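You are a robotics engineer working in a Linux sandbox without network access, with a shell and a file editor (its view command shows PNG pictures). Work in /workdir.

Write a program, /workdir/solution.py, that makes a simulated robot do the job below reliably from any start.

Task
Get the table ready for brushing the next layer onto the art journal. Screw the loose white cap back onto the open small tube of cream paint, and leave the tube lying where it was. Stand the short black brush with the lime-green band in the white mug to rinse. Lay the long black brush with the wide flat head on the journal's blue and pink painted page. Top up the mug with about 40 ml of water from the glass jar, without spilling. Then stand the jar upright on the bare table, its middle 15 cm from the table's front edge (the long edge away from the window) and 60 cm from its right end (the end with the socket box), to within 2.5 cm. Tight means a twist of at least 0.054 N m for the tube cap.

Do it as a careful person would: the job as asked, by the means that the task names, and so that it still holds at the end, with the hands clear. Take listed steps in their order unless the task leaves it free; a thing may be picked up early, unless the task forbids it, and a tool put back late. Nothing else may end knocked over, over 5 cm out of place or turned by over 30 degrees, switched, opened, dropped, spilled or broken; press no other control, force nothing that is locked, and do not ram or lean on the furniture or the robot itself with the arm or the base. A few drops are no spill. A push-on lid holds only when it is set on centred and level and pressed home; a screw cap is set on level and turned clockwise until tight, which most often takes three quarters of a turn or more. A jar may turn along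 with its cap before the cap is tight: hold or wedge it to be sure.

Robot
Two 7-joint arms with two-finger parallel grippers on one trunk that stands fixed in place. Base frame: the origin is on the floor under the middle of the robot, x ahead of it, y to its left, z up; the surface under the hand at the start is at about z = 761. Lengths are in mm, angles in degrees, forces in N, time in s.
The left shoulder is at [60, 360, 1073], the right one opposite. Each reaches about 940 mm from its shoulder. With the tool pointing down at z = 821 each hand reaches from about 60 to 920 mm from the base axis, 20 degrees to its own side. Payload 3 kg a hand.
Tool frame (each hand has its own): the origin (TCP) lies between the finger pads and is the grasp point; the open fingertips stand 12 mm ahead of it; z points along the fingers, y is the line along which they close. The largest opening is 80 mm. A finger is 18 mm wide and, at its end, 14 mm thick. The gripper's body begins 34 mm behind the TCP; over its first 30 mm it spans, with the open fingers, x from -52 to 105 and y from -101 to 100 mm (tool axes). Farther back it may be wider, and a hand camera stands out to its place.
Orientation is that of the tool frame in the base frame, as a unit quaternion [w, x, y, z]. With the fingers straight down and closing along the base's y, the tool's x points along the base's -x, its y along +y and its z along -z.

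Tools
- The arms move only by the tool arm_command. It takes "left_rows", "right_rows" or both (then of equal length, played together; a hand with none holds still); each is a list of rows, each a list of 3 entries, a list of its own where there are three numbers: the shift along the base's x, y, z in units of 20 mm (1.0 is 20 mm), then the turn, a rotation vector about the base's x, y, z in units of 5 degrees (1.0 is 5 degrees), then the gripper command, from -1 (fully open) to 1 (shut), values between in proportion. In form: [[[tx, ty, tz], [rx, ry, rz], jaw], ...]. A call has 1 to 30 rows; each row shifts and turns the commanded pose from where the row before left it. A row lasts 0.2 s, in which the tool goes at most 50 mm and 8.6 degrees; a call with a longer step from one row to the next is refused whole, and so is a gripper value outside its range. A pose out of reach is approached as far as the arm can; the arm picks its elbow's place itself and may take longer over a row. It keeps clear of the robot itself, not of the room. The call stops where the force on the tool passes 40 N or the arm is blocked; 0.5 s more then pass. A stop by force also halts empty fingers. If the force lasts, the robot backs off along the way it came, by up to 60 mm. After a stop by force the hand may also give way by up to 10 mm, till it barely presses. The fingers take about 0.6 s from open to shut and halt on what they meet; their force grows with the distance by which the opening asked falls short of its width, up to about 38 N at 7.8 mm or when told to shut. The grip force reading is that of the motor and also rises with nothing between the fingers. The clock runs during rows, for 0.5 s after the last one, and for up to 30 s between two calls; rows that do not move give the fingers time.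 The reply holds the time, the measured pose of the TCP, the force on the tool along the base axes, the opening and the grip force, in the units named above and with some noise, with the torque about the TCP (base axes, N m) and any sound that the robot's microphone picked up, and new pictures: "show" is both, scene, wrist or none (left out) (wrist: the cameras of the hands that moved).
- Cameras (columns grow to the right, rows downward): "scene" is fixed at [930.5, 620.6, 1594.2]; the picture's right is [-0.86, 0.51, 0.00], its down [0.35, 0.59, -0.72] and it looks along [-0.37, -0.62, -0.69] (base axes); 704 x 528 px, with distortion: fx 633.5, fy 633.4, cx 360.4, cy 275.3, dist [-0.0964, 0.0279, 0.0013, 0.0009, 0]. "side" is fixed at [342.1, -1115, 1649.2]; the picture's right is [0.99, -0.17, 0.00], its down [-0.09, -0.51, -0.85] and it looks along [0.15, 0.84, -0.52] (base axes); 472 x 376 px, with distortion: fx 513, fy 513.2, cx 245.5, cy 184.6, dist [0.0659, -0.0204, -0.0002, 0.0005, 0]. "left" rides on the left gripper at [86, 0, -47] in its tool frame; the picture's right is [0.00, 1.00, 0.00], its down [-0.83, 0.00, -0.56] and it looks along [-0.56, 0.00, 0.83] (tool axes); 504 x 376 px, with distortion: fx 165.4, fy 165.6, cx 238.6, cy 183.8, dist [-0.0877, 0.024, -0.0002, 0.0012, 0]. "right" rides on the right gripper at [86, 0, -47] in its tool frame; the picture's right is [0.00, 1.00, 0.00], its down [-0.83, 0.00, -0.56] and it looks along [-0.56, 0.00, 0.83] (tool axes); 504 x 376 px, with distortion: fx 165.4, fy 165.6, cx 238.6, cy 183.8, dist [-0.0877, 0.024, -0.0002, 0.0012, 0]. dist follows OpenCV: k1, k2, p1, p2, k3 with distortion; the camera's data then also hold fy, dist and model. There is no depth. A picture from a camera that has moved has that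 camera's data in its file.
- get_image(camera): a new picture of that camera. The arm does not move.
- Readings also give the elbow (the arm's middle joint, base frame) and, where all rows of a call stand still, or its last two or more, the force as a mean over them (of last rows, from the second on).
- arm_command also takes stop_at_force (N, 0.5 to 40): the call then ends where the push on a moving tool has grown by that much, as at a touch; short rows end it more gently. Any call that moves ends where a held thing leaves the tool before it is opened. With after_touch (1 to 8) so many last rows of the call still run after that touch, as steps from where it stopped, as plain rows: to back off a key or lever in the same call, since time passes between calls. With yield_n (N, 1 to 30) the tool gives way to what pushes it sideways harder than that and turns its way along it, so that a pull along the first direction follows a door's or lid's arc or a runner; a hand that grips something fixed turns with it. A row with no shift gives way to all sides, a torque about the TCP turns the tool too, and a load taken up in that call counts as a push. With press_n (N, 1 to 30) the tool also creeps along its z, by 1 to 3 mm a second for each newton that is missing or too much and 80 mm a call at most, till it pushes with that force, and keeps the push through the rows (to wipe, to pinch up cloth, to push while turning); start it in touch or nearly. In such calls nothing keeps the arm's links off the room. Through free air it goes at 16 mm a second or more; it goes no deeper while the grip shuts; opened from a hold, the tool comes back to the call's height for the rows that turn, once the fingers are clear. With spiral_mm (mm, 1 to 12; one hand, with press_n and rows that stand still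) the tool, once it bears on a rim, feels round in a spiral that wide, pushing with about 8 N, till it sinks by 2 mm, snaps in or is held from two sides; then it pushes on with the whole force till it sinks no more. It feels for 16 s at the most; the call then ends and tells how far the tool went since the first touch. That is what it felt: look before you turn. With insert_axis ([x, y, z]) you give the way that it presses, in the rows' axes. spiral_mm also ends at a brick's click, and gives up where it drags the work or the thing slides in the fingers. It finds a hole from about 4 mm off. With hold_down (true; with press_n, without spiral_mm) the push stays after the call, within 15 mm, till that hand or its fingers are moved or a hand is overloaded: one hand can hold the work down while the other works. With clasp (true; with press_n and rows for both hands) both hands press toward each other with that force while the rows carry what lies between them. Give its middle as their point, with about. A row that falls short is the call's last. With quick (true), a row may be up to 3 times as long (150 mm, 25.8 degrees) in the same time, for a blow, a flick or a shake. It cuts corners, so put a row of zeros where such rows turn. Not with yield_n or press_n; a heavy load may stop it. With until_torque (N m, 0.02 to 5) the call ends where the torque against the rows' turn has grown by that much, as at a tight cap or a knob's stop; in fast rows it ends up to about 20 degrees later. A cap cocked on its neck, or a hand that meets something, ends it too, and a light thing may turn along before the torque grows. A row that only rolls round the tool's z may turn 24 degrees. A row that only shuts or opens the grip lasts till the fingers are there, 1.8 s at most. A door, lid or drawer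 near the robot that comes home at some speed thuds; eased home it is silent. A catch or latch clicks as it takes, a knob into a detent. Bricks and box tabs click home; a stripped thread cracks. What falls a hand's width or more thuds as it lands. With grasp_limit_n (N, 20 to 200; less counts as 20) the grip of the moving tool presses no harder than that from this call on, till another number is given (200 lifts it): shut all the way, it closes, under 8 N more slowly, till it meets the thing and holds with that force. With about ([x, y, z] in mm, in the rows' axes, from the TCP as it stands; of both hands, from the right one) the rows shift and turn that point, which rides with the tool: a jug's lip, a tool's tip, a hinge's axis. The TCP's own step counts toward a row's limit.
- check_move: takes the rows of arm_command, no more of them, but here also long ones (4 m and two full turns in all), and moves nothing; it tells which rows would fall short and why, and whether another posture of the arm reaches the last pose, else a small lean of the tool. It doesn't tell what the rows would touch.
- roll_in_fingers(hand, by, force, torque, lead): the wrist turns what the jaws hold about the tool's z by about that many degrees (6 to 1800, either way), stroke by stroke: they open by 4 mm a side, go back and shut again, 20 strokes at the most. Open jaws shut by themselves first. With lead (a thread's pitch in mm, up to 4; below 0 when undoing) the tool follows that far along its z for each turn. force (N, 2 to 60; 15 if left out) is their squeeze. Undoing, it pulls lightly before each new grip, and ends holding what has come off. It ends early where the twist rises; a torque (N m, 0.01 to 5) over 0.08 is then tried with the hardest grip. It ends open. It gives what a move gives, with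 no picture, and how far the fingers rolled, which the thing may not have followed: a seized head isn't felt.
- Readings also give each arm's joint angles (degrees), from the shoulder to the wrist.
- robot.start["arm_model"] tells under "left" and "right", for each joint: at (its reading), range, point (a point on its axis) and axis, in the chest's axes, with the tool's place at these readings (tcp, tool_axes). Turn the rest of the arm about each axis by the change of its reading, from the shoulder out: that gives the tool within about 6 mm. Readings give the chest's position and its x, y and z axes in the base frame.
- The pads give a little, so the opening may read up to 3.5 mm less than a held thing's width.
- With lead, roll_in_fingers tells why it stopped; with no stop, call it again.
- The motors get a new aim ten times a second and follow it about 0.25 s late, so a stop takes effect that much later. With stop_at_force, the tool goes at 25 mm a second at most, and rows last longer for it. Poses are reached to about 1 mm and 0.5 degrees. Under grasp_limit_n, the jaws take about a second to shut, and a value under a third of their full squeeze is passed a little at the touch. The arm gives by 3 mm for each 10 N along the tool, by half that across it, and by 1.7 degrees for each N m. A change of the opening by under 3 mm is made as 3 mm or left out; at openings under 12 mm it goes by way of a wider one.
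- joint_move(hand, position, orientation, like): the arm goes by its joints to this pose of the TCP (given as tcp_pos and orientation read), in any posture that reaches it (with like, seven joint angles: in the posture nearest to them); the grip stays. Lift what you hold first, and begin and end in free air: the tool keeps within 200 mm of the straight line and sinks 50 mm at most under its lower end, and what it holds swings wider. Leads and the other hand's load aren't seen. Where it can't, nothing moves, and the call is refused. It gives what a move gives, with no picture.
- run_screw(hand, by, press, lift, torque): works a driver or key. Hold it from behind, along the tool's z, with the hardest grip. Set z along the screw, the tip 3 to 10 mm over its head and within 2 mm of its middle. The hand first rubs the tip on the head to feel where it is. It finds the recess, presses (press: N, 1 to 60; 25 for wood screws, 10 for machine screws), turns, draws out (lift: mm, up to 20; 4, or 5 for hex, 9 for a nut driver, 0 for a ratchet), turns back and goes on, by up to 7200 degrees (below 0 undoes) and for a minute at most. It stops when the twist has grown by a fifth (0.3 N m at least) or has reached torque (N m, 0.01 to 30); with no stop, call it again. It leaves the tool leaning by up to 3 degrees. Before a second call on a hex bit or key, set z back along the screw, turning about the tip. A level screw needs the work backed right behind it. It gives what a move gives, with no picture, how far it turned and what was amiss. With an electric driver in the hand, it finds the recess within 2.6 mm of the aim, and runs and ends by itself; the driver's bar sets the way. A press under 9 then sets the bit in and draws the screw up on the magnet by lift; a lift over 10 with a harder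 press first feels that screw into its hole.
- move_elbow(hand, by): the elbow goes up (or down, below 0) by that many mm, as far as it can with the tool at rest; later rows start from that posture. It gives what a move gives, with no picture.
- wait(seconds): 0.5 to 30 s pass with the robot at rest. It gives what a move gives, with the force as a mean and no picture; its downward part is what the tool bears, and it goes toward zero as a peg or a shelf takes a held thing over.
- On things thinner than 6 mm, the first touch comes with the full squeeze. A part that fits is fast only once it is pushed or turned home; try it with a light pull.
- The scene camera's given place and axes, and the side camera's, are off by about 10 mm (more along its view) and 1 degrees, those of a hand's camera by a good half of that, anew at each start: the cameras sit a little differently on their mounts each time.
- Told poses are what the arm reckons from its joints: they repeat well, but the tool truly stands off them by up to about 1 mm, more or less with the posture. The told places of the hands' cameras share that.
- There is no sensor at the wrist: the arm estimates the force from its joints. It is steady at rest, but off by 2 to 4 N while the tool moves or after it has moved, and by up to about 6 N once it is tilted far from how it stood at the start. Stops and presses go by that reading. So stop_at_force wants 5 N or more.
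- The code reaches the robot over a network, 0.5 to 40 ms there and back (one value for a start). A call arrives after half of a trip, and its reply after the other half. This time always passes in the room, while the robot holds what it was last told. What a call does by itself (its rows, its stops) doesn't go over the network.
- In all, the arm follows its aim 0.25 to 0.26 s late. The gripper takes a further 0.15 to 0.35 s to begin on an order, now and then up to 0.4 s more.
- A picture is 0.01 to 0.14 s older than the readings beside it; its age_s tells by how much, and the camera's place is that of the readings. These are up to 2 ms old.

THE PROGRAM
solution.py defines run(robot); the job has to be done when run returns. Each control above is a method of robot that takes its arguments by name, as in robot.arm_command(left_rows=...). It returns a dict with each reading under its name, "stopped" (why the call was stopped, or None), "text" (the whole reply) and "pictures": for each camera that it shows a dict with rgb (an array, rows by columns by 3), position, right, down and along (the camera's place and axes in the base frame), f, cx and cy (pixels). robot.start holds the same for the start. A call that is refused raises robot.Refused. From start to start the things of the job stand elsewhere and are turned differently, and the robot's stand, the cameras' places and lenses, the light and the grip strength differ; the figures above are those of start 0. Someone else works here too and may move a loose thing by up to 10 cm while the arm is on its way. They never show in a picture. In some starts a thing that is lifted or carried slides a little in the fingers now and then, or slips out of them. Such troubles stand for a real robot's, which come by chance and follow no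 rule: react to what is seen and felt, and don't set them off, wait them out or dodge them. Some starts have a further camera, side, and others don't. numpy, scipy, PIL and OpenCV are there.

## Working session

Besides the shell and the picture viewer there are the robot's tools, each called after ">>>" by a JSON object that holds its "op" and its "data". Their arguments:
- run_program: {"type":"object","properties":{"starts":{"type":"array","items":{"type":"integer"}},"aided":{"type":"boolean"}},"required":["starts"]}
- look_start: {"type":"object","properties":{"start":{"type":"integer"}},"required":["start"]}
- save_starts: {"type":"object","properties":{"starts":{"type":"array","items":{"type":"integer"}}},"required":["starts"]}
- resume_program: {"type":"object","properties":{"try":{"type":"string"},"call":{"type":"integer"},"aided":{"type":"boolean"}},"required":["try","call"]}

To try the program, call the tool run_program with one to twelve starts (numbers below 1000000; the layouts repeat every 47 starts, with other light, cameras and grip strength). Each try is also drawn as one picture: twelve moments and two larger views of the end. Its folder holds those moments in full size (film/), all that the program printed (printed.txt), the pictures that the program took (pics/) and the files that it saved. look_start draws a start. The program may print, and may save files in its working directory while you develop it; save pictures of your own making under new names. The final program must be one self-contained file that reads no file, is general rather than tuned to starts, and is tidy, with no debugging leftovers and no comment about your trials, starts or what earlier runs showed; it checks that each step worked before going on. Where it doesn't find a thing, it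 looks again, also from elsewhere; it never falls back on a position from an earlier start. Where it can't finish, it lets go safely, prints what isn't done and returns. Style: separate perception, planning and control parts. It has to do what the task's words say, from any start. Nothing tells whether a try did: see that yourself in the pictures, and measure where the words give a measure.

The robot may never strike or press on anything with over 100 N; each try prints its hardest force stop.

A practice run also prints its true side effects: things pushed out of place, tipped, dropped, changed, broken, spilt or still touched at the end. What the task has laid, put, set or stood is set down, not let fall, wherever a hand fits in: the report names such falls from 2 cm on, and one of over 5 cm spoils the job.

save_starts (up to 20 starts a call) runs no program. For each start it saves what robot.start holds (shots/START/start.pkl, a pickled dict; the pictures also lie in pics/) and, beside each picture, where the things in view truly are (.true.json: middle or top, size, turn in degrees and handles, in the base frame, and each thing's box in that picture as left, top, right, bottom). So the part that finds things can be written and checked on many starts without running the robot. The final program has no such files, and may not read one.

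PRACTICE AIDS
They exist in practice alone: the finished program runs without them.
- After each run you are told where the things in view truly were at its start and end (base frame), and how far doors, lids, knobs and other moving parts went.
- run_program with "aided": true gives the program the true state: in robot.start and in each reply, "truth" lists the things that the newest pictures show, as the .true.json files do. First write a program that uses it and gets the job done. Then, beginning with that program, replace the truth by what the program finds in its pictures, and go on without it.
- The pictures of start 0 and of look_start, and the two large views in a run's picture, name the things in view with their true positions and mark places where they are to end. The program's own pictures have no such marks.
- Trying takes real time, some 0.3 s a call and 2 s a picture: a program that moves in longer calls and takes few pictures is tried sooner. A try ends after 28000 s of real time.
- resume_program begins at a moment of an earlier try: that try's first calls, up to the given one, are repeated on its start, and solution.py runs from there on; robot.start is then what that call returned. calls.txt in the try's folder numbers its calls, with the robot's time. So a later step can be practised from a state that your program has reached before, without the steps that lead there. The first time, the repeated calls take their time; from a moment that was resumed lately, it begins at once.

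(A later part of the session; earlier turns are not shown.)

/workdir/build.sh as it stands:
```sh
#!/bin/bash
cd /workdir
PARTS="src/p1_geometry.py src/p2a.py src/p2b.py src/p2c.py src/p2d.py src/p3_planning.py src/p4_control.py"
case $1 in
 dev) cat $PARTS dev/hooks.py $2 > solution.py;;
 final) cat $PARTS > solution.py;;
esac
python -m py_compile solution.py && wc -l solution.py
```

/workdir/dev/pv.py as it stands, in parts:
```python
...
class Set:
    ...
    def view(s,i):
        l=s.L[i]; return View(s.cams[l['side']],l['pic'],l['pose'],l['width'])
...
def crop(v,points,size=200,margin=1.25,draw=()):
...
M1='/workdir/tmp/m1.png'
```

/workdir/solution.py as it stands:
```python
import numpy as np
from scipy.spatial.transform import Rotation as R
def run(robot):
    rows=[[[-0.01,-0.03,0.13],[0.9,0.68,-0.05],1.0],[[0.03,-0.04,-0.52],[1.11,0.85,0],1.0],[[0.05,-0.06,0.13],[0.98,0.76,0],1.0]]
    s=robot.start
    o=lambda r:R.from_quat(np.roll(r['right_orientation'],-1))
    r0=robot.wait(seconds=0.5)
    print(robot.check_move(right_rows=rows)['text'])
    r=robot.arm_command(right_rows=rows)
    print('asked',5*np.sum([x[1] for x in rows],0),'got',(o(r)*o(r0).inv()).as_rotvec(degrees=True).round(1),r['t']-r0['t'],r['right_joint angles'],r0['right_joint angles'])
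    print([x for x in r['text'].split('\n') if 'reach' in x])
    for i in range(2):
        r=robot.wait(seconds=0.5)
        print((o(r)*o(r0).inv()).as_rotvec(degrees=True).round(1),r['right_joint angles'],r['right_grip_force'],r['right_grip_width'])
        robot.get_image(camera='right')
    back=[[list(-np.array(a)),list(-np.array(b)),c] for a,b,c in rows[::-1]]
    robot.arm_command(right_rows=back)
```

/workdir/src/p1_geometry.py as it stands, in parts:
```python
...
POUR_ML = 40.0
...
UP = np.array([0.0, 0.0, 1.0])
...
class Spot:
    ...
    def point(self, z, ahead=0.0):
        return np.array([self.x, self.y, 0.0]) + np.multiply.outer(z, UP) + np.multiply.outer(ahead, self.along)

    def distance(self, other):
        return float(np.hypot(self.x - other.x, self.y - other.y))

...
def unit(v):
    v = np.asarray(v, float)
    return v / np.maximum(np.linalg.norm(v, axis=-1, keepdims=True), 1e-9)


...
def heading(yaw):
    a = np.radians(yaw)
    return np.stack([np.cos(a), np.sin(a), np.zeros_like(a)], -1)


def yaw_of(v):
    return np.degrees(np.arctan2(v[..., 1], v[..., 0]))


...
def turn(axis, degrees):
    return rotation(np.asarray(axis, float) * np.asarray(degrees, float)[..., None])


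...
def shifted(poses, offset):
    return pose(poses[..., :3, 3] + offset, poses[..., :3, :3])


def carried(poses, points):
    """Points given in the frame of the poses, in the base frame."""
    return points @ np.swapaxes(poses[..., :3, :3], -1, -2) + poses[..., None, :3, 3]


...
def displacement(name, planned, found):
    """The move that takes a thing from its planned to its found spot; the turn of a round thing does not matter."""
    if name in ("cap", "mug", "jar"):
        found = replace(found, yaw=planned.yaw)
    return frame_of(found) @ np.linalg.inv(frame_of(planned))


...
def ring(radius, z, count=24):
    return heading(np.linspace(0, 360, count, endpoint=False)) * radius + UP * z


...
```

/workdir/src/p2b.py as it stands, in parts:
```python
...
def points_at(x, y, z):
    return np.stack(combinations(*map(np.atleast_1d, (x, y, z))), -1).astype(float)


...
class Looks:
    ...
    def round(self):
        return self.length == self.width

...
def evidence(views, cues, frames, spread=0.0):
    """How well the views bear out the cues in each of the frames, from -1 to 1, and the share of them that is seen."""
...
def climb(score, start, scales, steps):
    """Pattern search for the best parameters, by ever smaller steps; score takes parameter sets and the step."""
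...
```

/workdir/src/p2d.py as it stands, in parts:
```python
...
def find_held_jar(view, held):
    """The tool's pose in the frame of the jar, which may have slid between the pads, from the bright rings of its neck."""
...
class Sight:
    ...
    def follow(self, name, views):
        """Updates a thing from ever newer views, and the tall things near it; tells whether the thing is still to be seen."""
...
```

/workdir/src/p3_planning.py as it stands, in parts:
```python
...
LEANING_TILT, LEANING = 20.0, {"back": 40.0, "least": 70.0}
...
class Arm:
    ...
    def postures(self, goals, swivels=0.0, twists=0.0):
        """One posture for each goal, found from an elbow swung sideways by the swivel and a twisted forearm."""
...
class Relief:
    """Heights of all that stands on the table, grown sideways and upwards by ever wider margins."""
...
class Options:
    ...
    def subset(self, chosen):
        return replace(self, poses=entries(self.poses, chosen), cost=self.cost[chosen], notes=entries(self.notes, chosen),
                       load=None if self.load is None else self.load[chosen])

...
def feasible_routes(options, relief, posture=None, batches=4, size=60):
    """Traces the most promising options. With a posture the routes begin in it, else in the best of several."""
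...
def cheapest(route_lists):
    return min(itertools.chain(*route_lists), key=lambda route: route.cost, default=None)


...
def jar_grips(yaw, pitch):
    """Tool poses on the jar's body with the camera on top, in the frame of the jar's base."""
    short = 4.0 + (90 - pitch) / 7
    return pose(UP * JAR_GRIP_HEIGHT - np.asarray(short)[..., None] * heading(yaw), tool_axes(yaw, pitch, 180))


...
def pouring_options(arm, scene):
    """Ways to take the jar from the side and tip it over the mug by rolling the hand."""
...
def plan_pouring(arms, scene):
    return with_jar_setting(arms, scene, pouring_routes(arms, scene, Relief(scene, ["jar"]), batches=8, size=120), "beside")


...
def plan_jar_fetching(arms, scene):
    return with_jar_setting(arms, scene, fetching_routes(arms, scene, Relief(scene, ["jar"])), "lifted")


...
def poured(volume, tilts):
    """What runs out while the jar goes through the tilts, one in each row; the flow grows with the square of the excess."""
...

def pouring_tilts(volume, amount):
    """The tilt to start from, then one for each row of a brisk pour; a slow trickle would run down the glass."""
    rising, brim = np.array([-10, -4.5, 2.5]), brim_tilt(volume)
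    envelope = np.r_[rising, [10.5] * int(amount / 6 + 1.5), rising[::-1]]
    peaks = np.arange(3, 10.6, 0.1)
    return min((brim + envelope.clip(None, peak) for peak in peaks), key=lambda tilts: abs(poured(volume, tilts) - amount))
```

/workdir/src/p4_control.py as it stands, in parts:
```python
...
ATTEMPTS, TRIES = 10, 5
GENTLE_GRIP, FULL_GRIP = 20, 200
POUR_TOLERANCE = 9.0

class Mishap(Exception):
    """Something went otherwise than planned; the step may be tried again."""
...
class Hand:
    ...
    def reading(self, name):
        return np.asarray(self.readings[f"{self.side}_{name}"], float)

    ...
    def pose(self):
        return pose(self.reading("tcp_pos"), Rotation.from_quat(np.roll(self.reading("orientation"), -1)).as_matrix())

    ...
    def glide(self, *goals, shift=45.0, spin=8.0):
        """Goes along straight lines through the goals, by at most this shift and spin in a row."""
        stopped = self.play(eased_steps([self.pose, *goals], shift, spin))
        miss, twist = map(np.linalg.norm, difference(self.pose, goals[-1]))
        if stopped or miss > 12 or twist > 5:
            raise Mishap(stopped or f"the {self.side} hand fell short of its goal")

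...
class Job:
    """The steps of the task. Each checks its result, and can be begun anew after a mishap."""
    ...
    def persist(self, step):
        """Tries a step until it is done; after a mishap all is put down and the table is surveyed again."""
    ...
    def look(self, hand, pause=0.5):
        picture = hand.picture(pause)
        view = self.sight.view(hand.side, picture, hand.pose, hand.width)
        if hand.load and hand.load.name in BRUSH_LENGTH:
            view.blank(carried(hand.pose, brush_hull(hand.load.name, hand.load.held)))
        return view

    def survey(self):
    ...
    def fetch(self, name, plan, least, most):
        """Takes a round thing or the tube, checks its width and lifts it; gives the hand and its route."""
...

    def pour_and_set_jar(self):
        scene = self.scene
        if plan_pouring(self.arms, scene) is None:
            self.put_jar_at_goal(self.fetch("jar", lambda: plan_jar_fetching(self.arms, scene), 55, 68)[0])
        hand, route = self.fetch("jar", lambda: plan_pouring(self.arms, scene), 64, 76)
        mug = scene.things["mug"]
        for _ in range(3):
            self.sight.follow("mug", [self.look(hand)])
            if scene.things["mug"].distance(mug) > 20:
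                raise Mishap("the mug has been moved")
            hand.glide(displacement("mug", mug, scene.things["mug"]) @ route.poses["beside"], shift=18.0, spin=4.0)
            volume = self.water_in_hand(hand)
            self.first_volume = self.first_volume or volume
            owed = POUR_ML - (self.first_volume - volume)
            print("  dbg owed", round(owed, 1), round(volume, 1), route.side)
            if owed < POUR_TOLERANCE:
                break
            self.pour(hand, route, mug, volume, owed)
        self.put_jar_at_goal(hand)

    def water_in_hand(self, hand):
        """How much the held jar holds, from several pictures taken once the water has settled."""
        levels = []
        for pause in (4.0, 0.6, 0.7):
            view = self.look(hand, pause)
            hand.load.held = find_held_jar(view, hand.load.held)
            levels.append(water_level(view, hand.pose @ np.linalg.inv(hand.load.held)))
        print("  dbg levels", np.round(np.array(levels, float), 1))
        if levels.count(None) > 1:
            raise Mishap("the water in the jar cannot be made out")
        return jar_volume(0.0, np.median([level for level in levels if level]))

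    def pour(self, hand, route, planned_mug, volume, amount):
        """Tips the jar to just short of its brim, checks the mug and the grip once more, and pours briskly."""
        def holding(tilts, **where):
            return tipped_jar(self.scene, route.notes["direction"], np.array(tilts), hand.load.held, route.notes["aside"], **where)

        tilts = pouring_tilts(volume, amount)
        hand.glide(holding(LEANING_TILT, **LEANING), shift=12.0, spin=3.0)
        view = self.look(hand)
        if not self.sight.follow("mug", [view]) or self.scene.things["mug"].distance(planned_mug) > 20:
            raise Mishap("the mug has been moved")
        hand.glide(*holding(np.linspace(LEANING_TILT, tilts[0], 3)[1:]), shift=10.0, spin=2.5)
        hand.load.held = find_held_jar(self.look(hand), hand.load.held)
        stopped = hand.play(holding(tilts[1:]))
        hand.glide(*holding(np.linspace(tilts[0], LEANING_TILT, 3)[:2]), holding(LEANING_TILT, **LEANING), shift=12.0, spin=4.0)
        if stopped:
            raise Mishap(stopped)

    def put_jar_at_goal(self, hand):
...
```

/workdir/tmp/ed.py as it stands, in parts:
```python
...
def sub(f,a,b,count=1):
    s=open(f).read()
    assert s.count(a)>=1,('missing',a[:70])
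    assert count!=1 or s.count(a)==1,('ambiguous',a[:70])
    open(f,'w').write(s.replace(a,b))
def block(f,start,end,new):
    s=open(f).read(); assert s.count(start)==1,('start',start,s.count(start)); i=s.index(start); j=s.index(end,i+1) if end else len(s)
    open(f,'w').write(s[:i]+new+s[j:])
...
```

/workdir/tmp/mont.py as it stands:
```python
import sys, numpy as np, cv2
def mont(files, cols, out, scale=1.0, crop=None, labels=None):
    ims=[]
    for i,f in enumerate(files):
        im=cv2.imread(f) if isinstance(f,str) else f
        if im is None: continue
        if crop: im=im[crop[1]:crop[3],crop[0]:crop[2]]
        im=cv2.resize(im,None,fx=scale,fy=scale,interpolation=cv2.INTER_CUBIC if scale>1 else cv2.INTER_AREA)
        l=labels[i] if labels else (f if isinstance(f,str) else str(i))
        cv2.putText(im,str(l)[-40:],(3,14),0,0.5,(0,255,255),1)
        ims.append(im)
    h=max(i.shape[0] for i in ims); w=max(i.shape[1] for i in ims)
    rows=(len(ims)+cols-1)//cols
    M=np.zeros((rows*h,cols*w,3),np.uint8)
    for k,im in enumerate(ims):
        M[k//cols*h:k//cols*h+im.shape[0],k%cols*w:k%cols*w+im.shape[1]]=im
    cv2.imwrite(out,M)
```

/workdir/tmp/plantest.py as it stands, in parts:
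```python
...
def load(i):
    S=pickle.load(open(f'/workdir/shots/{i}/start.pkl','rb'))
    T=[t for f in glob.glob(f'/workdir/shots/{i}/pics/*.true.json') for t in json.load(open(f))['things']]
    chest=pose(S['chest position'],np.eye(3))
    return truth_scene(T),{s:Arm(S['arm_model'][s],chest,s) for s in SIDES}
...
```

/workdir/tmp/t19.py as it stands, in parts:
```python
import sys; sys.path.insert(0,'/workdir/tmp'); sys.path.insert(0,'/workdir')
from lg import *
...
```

```bash
cd /workdir; cat > tmp/t20.py <<'E'
import sys; sys.path.insert(0,'/workdir/dev')
from pv import *
import pv
warnings.simplefilter('ignore')
def fit(view,held,free=True):
    def frames(s):
        return view.tool @ pose(s[:,:3], turn(Y_AXIS,s[:,3])) @ np.linalg.inv(held)
    def score(s,spread): return evidence([view],glass_ring_cues,frames(s),spread)[0]
    out=[]
    neck=carried(np.linalg.inv(held),np.array([[0,0,120.]]))[0]
    best=np.r_[0,0,0.]
    slides=points_at(np.arange(-9,9.1,1.5),0,np.arange(-9,9.1,1.5))
    def full(s,th):
        R=turn(Y_AXIS,th); return np.c_[s+neck-R@neck,np.full(len(s),th)]
    best=slides[score(full(slides,0.),1.0).argmax()]
    for th in np.arange(-8,8.1,1):
        b=climb(lambda s,sp:score(full(s,th),sp),best,[1,.5,1],(1,.5,.25,.12))
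        out.append((score(full(b[None],th),0.)[0],th,full(b[None],th)[0]))
    return out
for r in sys.argv[1:]:
    S=Set(r); ii=[i for i,l in enumerate(S.L) if l['where'][-1] in('water_in_hand','pour','_run')]
    tool=S.L[ii[0]]['pose']; pitch=min([76,83,90],key=lambda p:abs(p-np.degrees(np.arccos(-tool[2,2])))); held=jar_grips(0.,float(pitch))
    print(r,pitch)
    for i in ii[2::1][:6]:
        v=S.view(i); o=fit(v,held); sc=np.array([x[0] for x in o]); b=o[sc.argmax()]
        t=[x for x in S.L[i]['truth'] if x['name']=='water jar']; c=carried(np.linalg.inv(v.tool),np.array([t[0]['centre']],float))[0] if t else None
        F=pose(b[2][:3],turn(Y_AXIS,b[1]))@np.linalg.inv(held)
        print('  ',S.L[i]['call'],'th',b[1],'c est',carried(F,np.array([[0,0,64.]]))[0].round(1),'true',c.round(1),'tilt',t[0]['tilt'],'slide0',o[8][2][:3].round(1),(100*(sc[::2]-sc.max())).round(1))
E
python tmp/t20.py 25_11 25_63 25_49 25_5 25_7 25_58 24_0
```

```text
25_11 76
   68 th 0.0 c est [-18.2   2.1  10. ] true [-18.2   0.8   9.9] tilt 1 slide0 [-0.2  2.1 -0.6] [-21.1 -17.5  -8.   -2.5   0.   -2.1  -7.1 -13.7 -19.1]
   72 th 2.0 c est [-17.6   0.4   9.4] true [-17.9   0.8  11.7] tilt 53 slide0 [-0.1  0.5 -1.8] [-14.8 -13.4  -8.4  -2.7  -1.1   0.   -1.7  -4.1  -7.1]
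   77 th 3.0 c est [-17.9   1.6  11. ] true [-18.1   1.3  11.8] tilt 5 slide0 [-0.1  1.5 -1.9] [-23.  -21.2 -15.3  -6.3  -1.4  -0.   -0.7  -2.6  -8.3]
   79 th 3.0 c est [-17.9   1.6  11. ] true [-18.    0.4  12. ] tilt 5 slide0 [ 0.   1.4 -2. ] [-23.  -21.2 -16.1  -6.8  -1.8  -0.1  -0.5  -2.5  -8.5]
   81 th 4.0 c est [-17.5   1.5  11.4] true [-18.    0.4  12.1] tilt 5 slide0 [ 0.   1.4 -2. ] [-23.1 -21.7 -16.2  -7.   -2.   -0.7   0.   -3.1  -8.2]
   84 th 0.0 c est [-18.    1.4   9.3] true [-18.3   0.5  11. ] tilt 2 slide0 [ 0.   1.4 -1.4] [-27.4 -23.2 -10.8  -2.8   0.   -0.9  -5.4 -10.2 -15.8]
25_63 76
   68 th 0.0 c est [-16.8   1.2   9.3] true [-18.2  -0.4   9.6] tilt 0 slide0 [ 1.1  1.2 -1.4] [-11.8  -5.8  -8.8  -2.1   0.   -5.  -11.1 -12.3 -31.3]
   72 th -2.0 c est [-17.3   2.1   7.5] true [-18.1  -0.7  10. ] tilt 54 slide0 [ 0.5  1.8 -1.8] [-27.7  -5.   -1.3   0.   -1.2  -3.3  -9.3 -13.4 -16.1]
   77 th 0.0 c est [-16.5   1.2   9.3] true [-17.9  -1.1  10.3] tilt 1 slide0 [ 1.5  1.2 -1.4] [-34.8  -7.7  -6.1  -1.    0.   -3.5  -7.7 -10.  -12.2]
   79 th 0.0 c est [-16.5   1.2   9.3] true [-17.9  -1.1  10.3] tilt 1 slide0 [ 1.5  1.2 -1.4] [-34.8  -9.3  -6.6  -1.7   0.   -3.6  -7.8  -9.9 -12. ]
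   81 th 0.0 c est [-16.5   1.2   9.3] true [-17.9  -1.1  10.3] tilt 1 slide0 [ 1.5  1.2 -1.4] [-34.1  -8.   -5.8  -1.2   0.   -3.9  -7.8 -10.6 -11.7]
   84 th -5.0 c est [-16.7   1.5   6.4] true [-18.   -0.5  10.6] tilt 1 slide0 [ 1.4  1.3 -1. ] [ -4.6  -1.   -0.3  -3.4  -0.3  -2.8  -6.6 -10.5 -18.4]
25_49 90
   69 th 0.0 c est [-20.4  -0.1   2.9] true [-20.1   0.6   2.2] tilt 0 slide0 [-0.4 -0.1 -1.1] [-34.7 -23.4 -19.7  -4.2   0.   -2.  -11.9 -13.3 -55.7]
   73 th 0.0 c est [-19.8   0.2   3.5] true [-20.4  -0.    2.5] tilt 58 slide0 [ 0.2  0.2 -0.5] [-31.6 -26.4 -20.9  -7.3   0.   -2.4  -9.3 -16.  -31.8]
   78 th 1.0 c est [-20.7  -0.1   4. ] true [-20.7   0.    2.3] tilt 1 slide0 [-0.5 -0.1 -1.1] [-28.6 -24.5 -20.6  -4.1  -0.2  -1.5 -10.2 -11.3 -52.4]
   80 th 1.0 c est [-20.6  -0.1   4. ] true [-20.7   0.    2.3] tilt 1 slide0 [-0.4 -0.1 -1.1] [-37.5 -24.5 -21.4  -4.   -0.1  -1.5 -22.2 -11.4 -52.4]
   82 th 1.0 c est [-20.6  -0.1   4. ] true [-20.7   0.    2.3] tilt 1 slide0 [-0.4 -0.1 -1.1] [-37.  -24.  -20.3  -4.3  -0.2  -1.3 -21.9 -11.1 -51.9]
   85 th 1.0 c est [-20.7  -0.4   3.7] true [-20.6   0.3   2.3] tilt 0 slide0 [-0.5 -0.6 -1. ] [-29.1 -23.5 -22.6  -3.4  -0.3  -2.  -11.3 -42.5 -42.7]
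25_5 90
   69 th -2.0 c est [-20.8   1.    1.2] true [-21.6   0.1   2. ] tilt 0 slide0 [-2.1  1.1 -0.4] [-40.8 -13.9  -8.    0.   -1.1  -9.2 -19.4 -30.  -35.3]
   73 th -1.0 c est [-21.3   1.4   2.7] true [-21.8  -0.    3. ] tilt 52 slide0 [-1.9  1.5  0.1] [-32.6 -28.9  -7.2  -0.1  -1.4  -4.7 -10.9 -15.5 -23.5]
   78 th -1.0 c est [-21.4   1.    2.2] true [-21.3  -0.1   2.3] tilt 1 slide0 [-2.1  1.1 -0.5] [-41.8 -14.4  -9.5  -0.6  -1.3  -9.4 -17.8 -28.8 -30.9]
   80 th -1.0 c est [-21.4   1.    2.2] true [-21.3  -0.1   2.3] tilt 1 slide0 [-2.1  1.1 -0.5] [-41.5 -14.4  -9.   -0.4  -1.5  -9.4 -18.2 -29.2 -30.8]
   82 th -1.0 c est [-21.4   0.9   2.2] true [-21.3  -0.    2.3] tilt 1 slide0 [-2.1  1.  -0.5] [-42.1 -13.9 -10.   -0.5  -1.4  -9.2 -18.1 -28.8 -31.2]
   85 th -1.0 c est [-21.1   0.4   2.6] true [-21.9  -0.1   2.4] tilt 0 slide0 [-1.5  0.7 -0.5] [-16.  -12.1 -12.6  -1.6  -1.2  -6.7 -16.7 -27.  -32.9]
25_7 83
   68 th -1.0 c est [-17.7  -0.1   5.3] true [-19.   -0.2   6.7] tilt 0 slide0 [ 1.2 -0.1 -0.8] [-40.  -14.6 -10.1  -1.5  -0.2  -2.9 -13.7 -15.7 -22.9]
   72 th -1.0 c est [-17.5   1.1   4.9] true [-18.6  -0.2   6.5] tilt 59 slide0 [ 1.8  1.  -1.8] [-27.3 -26.1 -10.1  -1.6  -0.9  -4.2 -13.6 -24.8 -40.9]
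   77 th -1.0 c est [-18.5   0.1   5. ] true [-18.5  -0.6   6.9] tilt 0 slide0 [ 0.5  0.1 -1. ] [-39.2 -14.9  -9.7  -0.4  -0.1  -2.4 -13.1 -15.  -22.1]
   79 th -1.0 c est [-18.5   0.1   5.1] true [-18.5  -0.6   6.9] tilt 0 slide0 [ 0.5  0.2 -1. ] [-39.4 -14.7  -9.9  -0.3  -0.   -2.1 -13.1 -14.6 -22.5]
   81 th -1.0 c est [-18.4   0.1   5. ] true [-18.5  -0.6   6.9] tilt 0 slide0 [ 0.5  0.1 -1.1] [-39.9 -15.2  -9.6  -0.4  -0.1  -2.4 -13.1 -14.5 -21.8]
   84 th 0.0 c est [-18.4  -0.    6.5] true [-18.6  -0.1   6.8] tilt 0 slide0 [ 0.9  0.  -0.9] [-23.1 -35.8 -11.4  -2.6   0.   -2.6 -12.2 -14.1 -60.2]
25_58 90
   68 th 0.0 c est [-20.1   0.7   4. ] true [-20.    0.3   3.5] tilt 0 slide0 [-0.1  0.8  0. ] [-27.8 -36.3 -23.5  -7.6   0.   -2.5 -10.2  -9.  -53.9]
   72 th 1.0 c est [-19.5   0.9   4. ] true [-19.3   0.    2.8] tilt 57 slide0 [0.5 1.1 0. ] [-33.2 -28.4 -25.7  -5.2  -1.   -0.9  -9.5 -27.4 -38.2]
   77 th 0.0 c est [-20.    0.5   4.4] true [-19.9   0.1   3.4] tilt 0 slide0 [0.  0.5 0.4] [-27.3 -36.4 -21.6  -6.2   0.   -3.  -11.6 -10.3 -54.1]
   79 th 0.0 c est [-19.9   0.6   4.1] true [-19.9   0.2   3.4] tilt 0 slide0 [0.1 0.6 0.1] [-27.  -37.  -22.8  -7.1   0.   -3.3 -11.2  -9.6 -54.5]
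   81 th 0.0 c est [-19.9   0.6   4.1] true [-19.9   0.2   3.4] tilt 0 slide0 [0.1 0.6 0.1] [-27.6 -36.9 -22.7  -7.    0.   -2.9 -11.4  -9.8 -55.4]
   84 th 0.0 c est [-19.9   0.7   3.9] true [-19.2   0.1   3.3] tilt 0 slide0 [ 0.1  0.7 -0.1] [-30.7 -36.2 -23.2  -5.9   0.   -2.2  -9.6 -10.  -52.5]
24_0 90
   211 th 0.0 c est [-20.2   0.6   3.8] true [-19.8  -0.    4.3] tilt 1 slide0 [-0.2  0.6 -0.2] [-34.4 -25.9 -21.3  -4.    0.   -4.  -10.7 -27.2 -50.4]
   214 th -1.0 c est [-19.9   0.7   2.3] true [-21.    0.1   4.6] tilt 19 slide0 [-0.6  0.8  0. ] [-38.5 -26.8 -20.8  -2.8  -0.2  -3.4 -21.4 -13.1 -17.6]
   217 th 1.0 c est [-20.4   1.3   3.4] true [-21.5   0.7   5. ] tilt 58 slide0 [-0.2  1.2 -1.4] [-23.5 -23.6 -19.1  -5.5  -1.4  -1.2 -18.4 -13.  -38.2]
   224 th 0.0 c est [-20.2   0.8   4. ] true [-20.2   0.    4.6] tilt 1 slide0 [-0.2  0.8  0. ] [-34.5 -26.3 -20.8  -4.6   0.   -3.1 -10.6 -27.1 -50. ]
   226 th 0.0 c est [-20.4   0.9   4.4] true [-20.2   0.    4.6] tilt 1 slide0 [-0.4  0.9  0.4] [-34.5 -26.3 -21.1  -4.8   0.   -3.1  -9.8 -27.2 -50.3]
   228 th 0.0 c est [-20.4   0.8   4.4] true [-20.2  -0.1   4.6] tilt 1 slide0 [-0.4  0.8  0.4] [-34.3 -26.3 -20.6  -4.6   0.   -2.8 -10.2 -26.7 -49.7]
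```

```bash
cd /workdir; cat tmp/plantest.py | head -50; cat dev/truthscene.py; ls shots | tr '\n' ' '
```

```text
import sys,time,pickle,json,glob
for f in ('src/p1_geometry.py','src/p3_planning.py','dev/truthscene.py'): exec(compile(open('/workdir/'+f).read(),f,'exec'))
def load(i):
    S=pickle.load(open(f'/workdir/shots/{i}/start.pkl','rb'))
    T=[t for f in glob.glob(f'/workdir/shots/{i}/pics/*.true.json') for t in json.load(open(f))['things']]
    chest=pose(S['chest position'],np.eye(3))
    return truth_scene(T),{s:Arm(S['arm_model'][s],chest,s) for s in SIDES}
def d(r,*k):
    if r is None: return 'NONE'
    f=r.poses['final']; return f"{r.side[0]} c{r.cost:.1f} p{np.degrees(np.arccos(np.clip(-f[2,2],-1,1))):.0f} "+' '.join(str(np.round(r.notes[x]).astype(int)).replace('  ',' ').replace('  ',' ') for x in k)
def whole(sc,arms):
    t0=time.time(); o=[]
    o.append(d(plan_cap_grip(arms['right'],sc))); sc.things.pop('cap'); r=plan_tube_grip(arms['left'],sc); o.append(d(r))
    if r: o.append(d(plan_tube_return(arms['left'],sc,r.poses['shown'],r.postures['shown'],np.eye(4),sc.things['tube'])))
    az=rate_leaning_sides(arms,sc)
    g=plan_short_brush_grip(arms,sc,az); o.append('lime '+d(g,'shape'))
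    if not g:
        g=plan_any_brush_grip(arms,sc,'short brush'); o.append('aside '+d(g,'shape'))
        sc.things['short brush']=Spot(sc.jar_goal.x+40,sc.jar_goal.y,0)
        g=plan_short_brush_grip(arms,sc,az); o.append('lime '+d(g,'shape'))
    if g:
        s=plan_standing(arms[g.side],sc,g.notes['held'],az); o.append(d(s,'azimuth','lean')+f" az{az[int(s.notes['azimuth']/30)]:.1f}"); sc.standing_brush=leaning_brush(sc,s.notes['azimuth'],np.array(37.))
    sc.things.pop('short brush')
    g=plan_long_brush_grip(arms,sc); o.append('wide '+d(g,'shape'))
    sc.things['long brush']=replace(sc.things['page'],yaw=27.)
    p=plan_pouring(arms,sc); o.append('pour '+d(p,"p","aside",'lift'))
    if not p:
        o.append('fetch '+d(plan_jar_fetching(arms,sc))); sc.things['jar']=sc.jar_goal; o.append(d(plan_pouring(arms,sc),'p','aside','lift'))
    return '|'.join(o)+f' {time.time()-t0:.0f}s'
if __name__=='__main__':
  for i in map(int,sys.argv[1:]): print(i,whole(*load(i)),flush=True)
def spots_from_truth(T):
    S={}
    for t in T:
        n=t['name']; c=t.get('centre')
        if n=='small cream paint tube': S['tube']=Spot(c[0],c[1],t['yaw']+90)
        elif n=='tube cap' and 33<t['size'][0]<40 and t['size'][2]<25: S['cap']=Spot(c[0],c[1])
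        elif n in('lime-banded brush','wide flat brush'):
            p=np.array(c)+heading(t['yaw'])*(5.5 if 'lime' in n else 8); S['short brush' if 'lime' in n else 'long brush']=Spot(p[0],p[1],t['yaw'])
        elif n=='rinsing mug':
            p=np.array(c)-heading(t['yaw']+90)*16.5; S['mug']=Spot(p[0],p[1],t['yaw']+90)
        elif n=='water jar': S['jar']=Spot(c[0],c[1])
        elif n=='art journal': S['page']=Spot(c[0],c[1],t['yaw']+90)
    return S
def truth_clutter(dx,dy):
    r=Relief(Scene()); o=np.array([dx,dy,0.])
    r.add_rod(np.array([640,-375,55.])+o,np.array([845,-367,55.])+o,27)
    for a,b in (([610,278,15],[780,300,36]),([610,340,15],[780,340,36]),([745,258,36],[880,255,15])): r.add_rod(np.array(a)+o,np.array(b)+o,26)
    r.add_rod(np.array([645,210,22.])+o,np.array([695,210,22.])+o,22)
    return r.height[::2,::2].copy()
def truth_scene(T):
    S=spots_from_truth(T); dx,dy=round((S['page'].x-667)/50)*50,round((S['page'].y-122)/50)*50
    S.setdefault('cap',Spot(400+dx,40+dy)); S.setdefault('tube',Spot(430+dx,180+dy))
    return Scene(S,truth_clutter(dx,dy),jar_goal=Spot(365+dx,-150+dy))
0 1 10 11 12 13 14 15 16 17 18 19 2 20 21 22 23 24 25 26 27 28 29 3 30 31 32 33 4 5 6 7 8 9 
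```

```bash
cd /workdir; cat > tmp/t21.py <<'E'
import sys; sys.path.insert(0,'/workdir/tmp')
from plantest import *
import plantest as P
for i in map(int,sys.argv[1:]):
    sc,arms=load(i); sc.things.pop('short brush'); sc.things['long brush']=replace(sc.things['page'],yaw=27.)
    rel=Relief(sc,['jar']); out=[]
    for ob in (0,15,30):
        rs=[]
        for arm in arms.values():
            o=pouring_options(arm,sc); y=yaw_of(o.notes['held'][:,:3,2]); obl=np.round(90-np.abs(y))
            rs+=feasible_routes(o.subset(obl==ob),rel,batches=8,size=120)
        r=cheapest([rs])
        out.append('--' if r is None else f"{r.side[0]} c{r.cost-ob/60:.1f} p{np.degrees(np.arccos(-r.notes['held'][2,2])):.0f} q4 {np.degrees(r.postures['peak'][3]):.0f} q6 {np.degrees(r.postures['flowing'][5]):.0f}")
    m=sc.things['mug']; print(i,round(m.x),round(m.y),' | '.join(out),flush=True)
E
export OMP_NUM_THREADS=1 OPENBLAS_NUM_THREADS=1; (python tmp/t21.py $(seq 0 16) > tmp/o1 & python tmp/t21.py $(seq 17 33) > tmp/o2; wait); cat tmp/o1 tmp/o2
```

```text
0 899 92 r c7.6 p76 q4 47 q6 58 | r c4.6 p76 q4 39 q6 42 | r c3.3 p90 q4 44 q6 21
1 921 -110 r c8.4 p76 q4 70 q6 22 | r c4.9 p90 q4 46 q6 18 | r c3.5 p76 q4 67 q6 2
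2 858 -20 l c7.6 p76 q4 77 q6 48 | r c4.7 p76 q4 63 q6 18 | l c3.3 p83 q4 67 q6 -0
3 895 20 r c7.7 p76 q4 64 q6 31 | r c4.6 p76 q4 61 q6 25 | r c3.6 p76 q4 59 q6 6
4 898 22 r c8.3 p76 q4 60 q6 21 | l c5.1 p83 q4 48 q6 70 | r c3.3 p90 q4 51 q6 7
5 928 38 r c13.9 p83 q4 40 q6 42 | l c6.7 p90 q4 46 q6 63 | l c3.3 p90 q4 49 q6 7
6 867 -92 l c7.4 p76 q4 60 q6 29 | r c4.7 p76 q4 70 q6 22 | l c3.5 p76 q4 55 q6 8
7 909 -14 r c14.4 p83 q4 58 q6 27 | r c5.7 p90 q4 42 q6 23 | r c3.3 p90 q4 52 q6 8
8 899 -112 r c7.4 p76 q4 81 q6 41 | r c4.7 p76 q4 71 q6 41 | r c3.5 p76 q4 73 q6 -1
9 867 -42 r c7.7 p76 q4 83 q6 42 | r c4.9 p90 q4 69 q6 44 | r c3.5 p83 q4 69 q6 8
10 867 -42 r c7.6 p76 q4 83 q6 55 | r c4.7 p76 q4 73 q6 52 | r c3.5 p83 q4 69 q6 8
11 915 -8 r c7.8 p76 q4 48 q6 67 | r c4.7 p76 q4 46 q6 52 | r c3.5 p76 q4 55 q6 8
12 927 -102 r c7.4 p76 q4 69 q6 33 | r c4.3 p83 q4 62 q6 36 | r c3.5 p76 q4 64 q6 4
13 876 -32 r c9.0 p76 q4 75 q6 24 | r c5.1 p90 q4 69 q6 59 | r c3.9 p90 q4 53 q6 58
14 882 42 r c8.3 p76 q4 64 q6 27 | r c5.1 p90 q4 54 q6 69 | r c3.9 p83 q4 52 q6 5
15 817 8 r c7.6 p76 q4 90 q6 57 | r c4.7 p76 q4 74 q6 24 | r c3.7 p76 q4 70 q6 50
16 817 108 r c7.4 p76 q4 76 q6 40 | r c4.5 p83 q4 55 q6 75 | r c3.4 p90 q4 67 q6 49
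17 817 -42 r c7.6 p76 q4 86 q6 47 | r c4.7 p83 q4 77 q6 54 | r c3.7 p76 q4 76 q6 18
18 867 -92 r c8.5 p76 q4 76 q6 46 | r c4.9 p90 q4 75 q6 46 | r c3.6 p76 q4 79 q6 0
19 843 18 r c8.9 p90 q4 68 q6 36 | r c4.8 p76 q4 64 q6 27 | r c3.5 p90 q4 66 q6 29
20 930 41 l c13.1 p90 q4 60 q6 31 | l c8.9 p90 q4 45 q6 63 | r c3.3 p90 q4 39 q6 22
21 817 8 r c7.6 p76 q4 79 q6 44 | r c4.7 p76 q4 81 q6 53 | l c3.5 p76 q4 82 q6 7
22 867 8 r c7.4 p76 q4 76 q6 36 | r c4.3 p90 q4 73 q6 42 | r c3.7 p76 q4 70 q6 0
23 889 -86 r c8.5 p76 q4 81 q6 55 | r c4.7 p76 q4 71 q6 52 | r c3.5 p76 q4 74 q6 -2
24 911 -45 r c7.4 p76 q4 65 q6 22 | r c4.7 p76 q4 57 q6 51 | r c3.5 p76 q4 63 q6 4
25 868 17 r c7.4 p76 q4 74 q6 35 | r c4.9 p90 q4 50 q6 19 | r c3.5 p90 q4 58 q6 27
26 912 -139 r c7.4 p76 q4 78 q6 37 | r c4.3 p83 q4 72 q6 35 | r c3.3 p83 q4 67 q6 5
27 852 30 r c8.9 p90 q4 64 q6 39 | r c4.9 p90 q4 56 q6 22 | r c3.7 p76 q4 71 q6 -0
28 867 -92 r c8.5 p76 q4 76 q6 46 | r c4.9 p90 q4 75 q6 46 | r c3.6 p76 q4 79 q6 0
29 817 -42 r c7.6 p76 q4 86 q6 47 | r c4.9 p90 q4 80 q6 31 | r c3.7 p76 q4 76 q6 18
30 702 20 -- | -- | --
31 967 -159 r c8.8 p76 q4 58 q6 26 | r c4.6 p76 q4 56 q6 20 | r c3.3 p90 q4 59 q6 14
32 817 8 r c7.6 p76 q4 90 q6 57 | r c4.7 p76 q4 74 q6 24 | r c3.7 p76 q4 70 q6 50
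33 867 -42 r c7.8 p76 q4 83 q6 42 | r c4.9 p90 q4 69 q6 44 | r c3.5 p83 q4 64 q6 21
```

```bash
cd /workdir; cat > tmp/t22.py <<'E'
import sys; sys.path.insert(0,'/workdir/dev')
from pv import *
warnings.simplefilter('ignore')
ims=[];lab=[]
for r in sys.argv[1:]:
    S=Set(r); ii=[i for i,l in enumerate(S.L) if l['where'][-1] in('water_in_hand','pour','_run')]
    tool=S.L[ii[0]]['pose']; pitch=min([76,83,90],key=lambda p:abs(p-np.degrees(np.arccos(-tool[2,2])))); held=jar_grips(0.,float(pitch))
    for i in ([ii[2],ii[3],ii[5]] if r[:2]=='25' else [ii[2],ii[4],ii[6]]):
        v=S.view(i); h=find_held_jar(v,held); J=v.tool@np.linalg.inv(h)
        ims.append(crop(v,carried(J,ring(33,4,24)),270,1.7,[(carried(J,ring(33,4,12)),(0,0,255))])); lab.append(f"{r} {S.L[i]['call']}")
mont(ims,6,M1,1,None,lab)
E
python tmp/t22.py 25_11 25_63 25_49 25_5 25_7 25_58 24_0 24_49
```

```text
(no output)
```

View /workdir/tmp/m1.png

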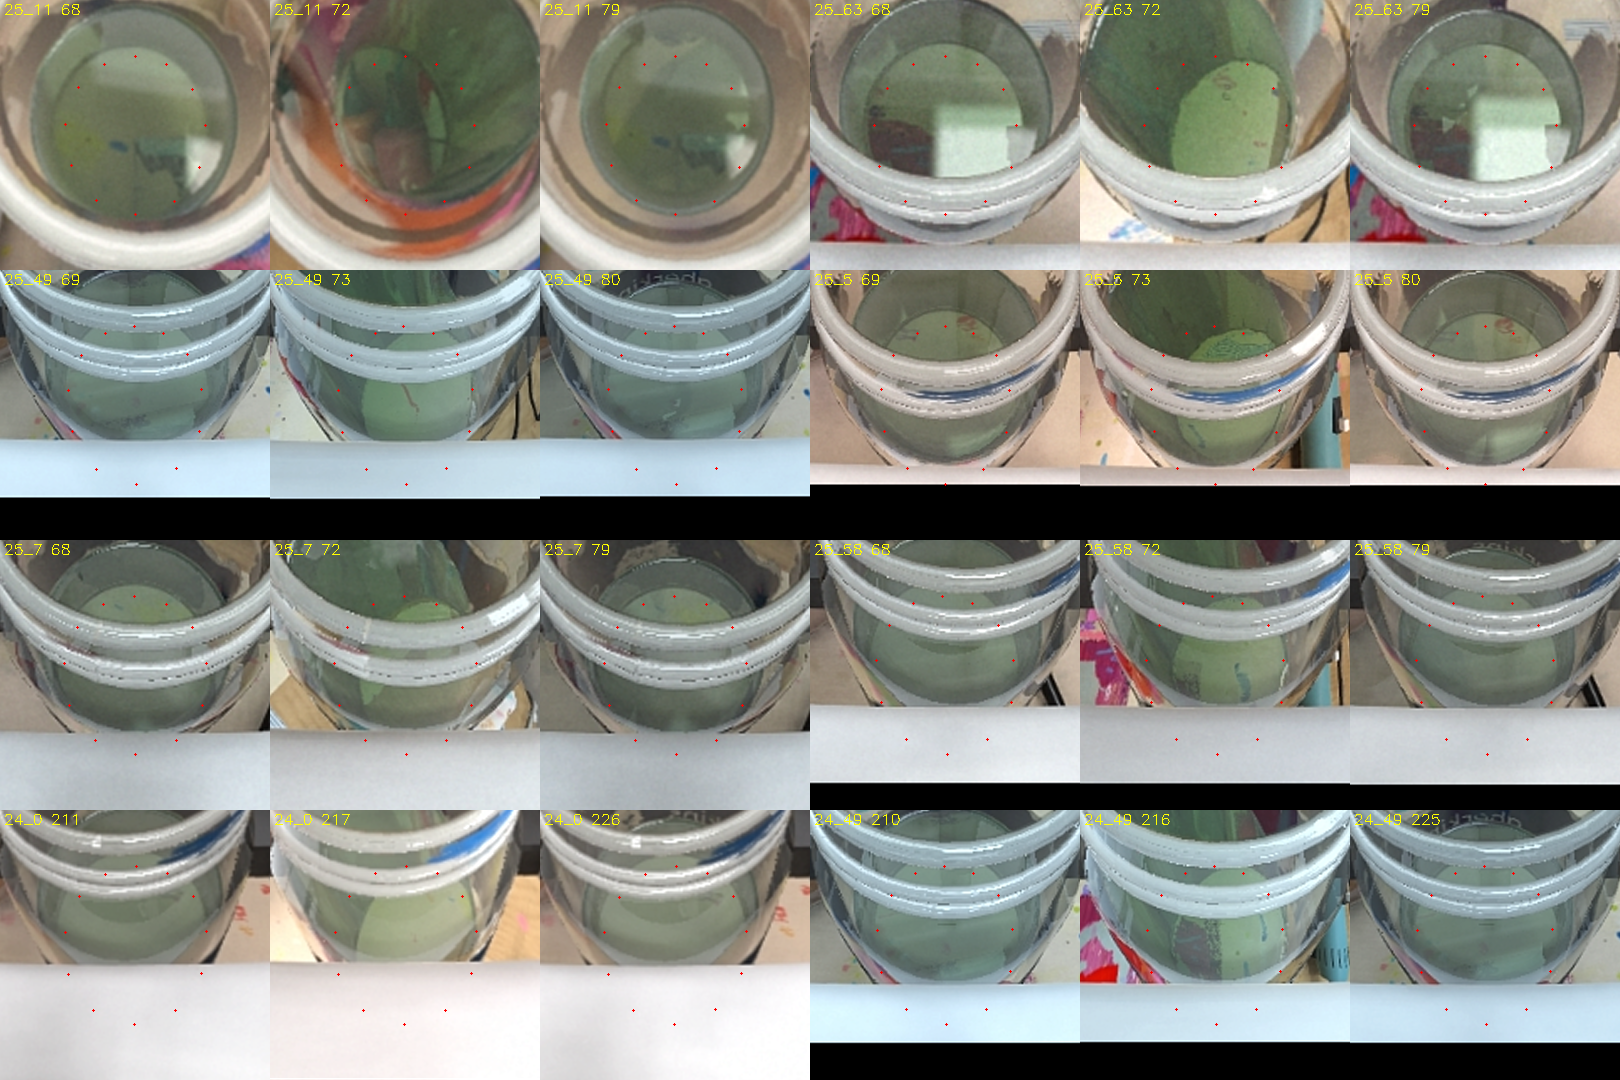

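```bash
cd /workdir; for d in runs/025_* runs/024_*; do echo $d $(grep -h "levels\|RES" $d/printed.txt | sed 's/dbg levels//'); done; cat tmp/t15.py
```

```text
runs/025_start0 [57.6 57.5 57.1] [57.2 57.2 58. ] RES right 183.3 181.6 1.7 tilt0 58.18 58.41 58.67 peak 76.98 pitch 90 [57. 57.4 57.3]
runs/025_start11 [64.9 65. 64.8] [61. 60.4 62.8] RES right 208.7 195.1 13.6 tilt0 55.42 55.29 55.48 peak 74.12 pitch 76 [60.8 60.8 60.7]
runs/025_start49 [60.2 60.1 60.2] [49.2 48.4 46.4] RES left 191.8 152.7 39.0 tilt0 57.27 57.35 57.08 peak 76.07 pitch 90 [49. 49.2 49.2]
runs/025_start5 [75.1 75.2 75. ] [62.9 63.5 63.2] RES left 242.7 201.9 40.7 tilt0 51.26 51.46 51.54 peak 70.46 pitch 90 [63.5 63.3 62.9]
runs/025_start58 [61.2 61.8 61.1] [49.9 50.4 50.1] RES right 195.1 157.8 37.3 tilt0 56.9 57.01 57.11 peak 75.6 pitch 90 [50. 50.4 51.1]
runs/025_start63 [71.5 67.9 68. ] [57.2 57. 57.2] RES right 218.9 181.6 37.3 tilt0 54.27 54.07 54.56 peak 72.97 pitch 76 [57.6 58.3 57.7]
runs/025_start7 [55.3 55.6 55.6] [44.3 44.3 44.4] RES right 176.5 137.4 39.0 tilt0 58.9 58.84 59.13 peak 77.8 pitch 83 [44.8 45.1 45. ]
runs/024_start0 [57.3 57.3 57.9] [48.4 48.5 48.4] [47.1 47.1 47.1]
runs/024_start49 [60.6 60.3 60.3] [44.1 46.4 46.7]
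runs/024_start7 [55.4 55.1 54.9] [44. 45.8 44.8]
import sys; sys.path.insert(0,'/workdir/dev')
from pv import *
warnings.simplefilter('ignore')
ims=[];lab=[]
for r in sys.argv[1:]:
  S=Set(r)
  for i in S.where('water_in_hand')[:6]:
    tool=S.L[i]['pose']; p=min([76,83,90],key=lambda p:abs(p-np.degrees(np.arccos(-tool[2,2]))))
    v=S.view(i); h=find_held_jar(v,jar_grips(0.,float(p))); J=v.tool@np.linalg.inv(h); z=water_level(v,J)
    a,R=np.meshgrid(np.arange(-180,180,1.),np.arange(41,24,-.25)); P=carried(J,heading(-a)*R[...,None]+z*UP); c=v.colours(P)
    im=show(c); im[32,::20]=(0,0,255); g=heat(c[...,1]-c[...,0],-.2,.15); g[32,::20]=0
    print(r,i,p,round(z,1),J[:3,2].round(3)*57.3,(np.linalg.inv(h)[:3,3]-np.linalg.inv(jar_grips(0.,float(p)))[:3,3]))
    ims+=[np.vstack([im,g])]; lab+=[f'{r} {i} {z:.1f}']
mont(ims,3,M1,1.2,None,lab)
```

```bash
cd /workdir; cat tmp/ed.py; python - <<'E'
import sys; sys.path.insert(0,'tmp')
from ed import *
sub(P,'''def pouring_tilts(volume, amount):''','''def tilt_shortfall(volume, tilts, amount):
    """By how much the jar, giving way between the pads, has tipped less than the hand if only this amount ran out."""
    lags = np.arange(0, 5.01, 0.1)
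    return next((lag for lag in lags if poured(volume, tilts - lag) <= amount), lags[-1])


def pouring_tilts(volume, amount):''')
block(C,'''    def pour_and_set_jar(self):''','''    def water_in_hand(self, hand):''','''    def pour_and_set_jar(self):
        scene = self.scene
        if plan_pouring(self.arms, scene) is None:
            self.put_jar_at_goal(self.fetch("jar", lambda: plan_jar_fetching(self.arms, scene), 55, 68)[0])
        hand, route = self.fetch("jar", lambda: plan_pouring(self.arms, scene), 64, 76)
        mug, lag = scene.things["mug"], 0.0
        volume = self.water_beside_mug(hand, route, mug)
        self.first_volume = self.first_volume or volume
        for _ in range(TRIES):
            owed = POUR_ML - (self.first_volume - volume)
            print("  dbg owed", round(owed, 1), round(volume, 1), route.side, round(lag, 1), hand.reading("grip_force"))
            if owed < POUR_TOLERANCE:
                return self.put_jar_at_goal(hand)
            tilts = pouring_tilts(volume, owed)
            self.pour(hand, route, mug, tilts + lag)
            before, volume = volume, self.water_beside_mug(hand, route, mug)
            lag += 0.6 * tilt_shortfall(before, tilts, before - volume)
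        raise Mishap("too little water has run out")

    def water_beside_mug(self, hand, route, planned_mug):
        """Holds the jar upright beside the mug and tells how much is in it."""
        self.check_mug(hand, planned_mug)
        hand.glide(displacement("mug", planned_mug, self.scene.things["mug"]) @ route.poses["beside"], shift=18.0, spin=4.0)
        return self.water_in_hand(hand)

    def check_mug(self, hand, planned_mug):
        if not self.sight.follow("mug", [self.look(hand)]) or self.scene.things["mug"].distance(planned_mug) > 20:
            raise Mishap("the mug has been moved")

''')
sub(C,'''    def pour(self, hand, route, planned_mug, volume, amount):''','''    def pour(self, hand, route, planned_mug, tilts):''')
sub(C,'''        tilts = pouring_tilts(volume, amount)
        hand.glide(holding(LEANING_TILT, **LEANING), shift=12.0, spin=3.0)
        view = self.look(hand)
        if not self.sight.follow("mug", [view]) or self.scene.things["mug"].distance(planned_mug) > 20:
            raise Mishap("the mug has been moved")
''','''        hand.glide(holding(LEANING_TILT, **LEANING), shift=12.0, spin=3.0)
        self.check_mug(hand, planned_mug)
''')
sub(C,'POUR_TOLERANCE = 9.0','POUR_TOLERANCE = 11.0')
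sub(C,'for pause in (4.0, 0.6, 0.7):','for pause in (6.0, 0.6, 0.7):')
E
cat > tmp/exp_spill.py <<'E'
_tj=tipped_jar; _pour=Job.pour
def pour2(self,hand,route,mug,tilts):
    global tipped_jar
    sh=hand.arm.shoulder; m=self.scene.things['mug'].point(0.)
    off=-heading(route.notes["direction"])*85+UP*15
    d=lambda p:np.linalg.norm((p-sh)[:2]); off=off-unit((m-sh)*[1,1,0])*max(0,d(m+off)-d(m))
    tipped_jar=lambda *a,**k: shifted(_tj(*a,**k),off)
    try: _pour(self,hand,route,mug,tilts)
    finally: tipped_jar=_tj
Job.pour=pour2
def _run(robot):
    global print
    job=Job(robot); import builtins; print=lambda *a,**k: None; job.survey(); print=builtins.print
    job.persist(job.pour_and_set_jar)
E
./build.sh dev tmp/exp_spill.py
```

```text
import sys
def sub(f,a,b,count=1):
    s=open(f).read()
    assert s.count(a)>=1,('missing',a[:70])
    assert count!=1 or s.count(a)==1,('ambiguous',a[:70])
    open(f,'w').write(s.replace(a,b))
def block(f,start,end,new):
    s=open(f).read(); assert s.count(start)==1,('start',start,s.count(start)); i=s.index(start); j=s.index(end,i+1) if end else len(s)
    open(f,'w').write(s[:i]+new+s[j:])
G,V,P,C=['/workdir/src/'+n for n in('p1_geometry.py','p2_perception.py','p3_planning.py','p4_control.py')]
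2156 solution.py
```

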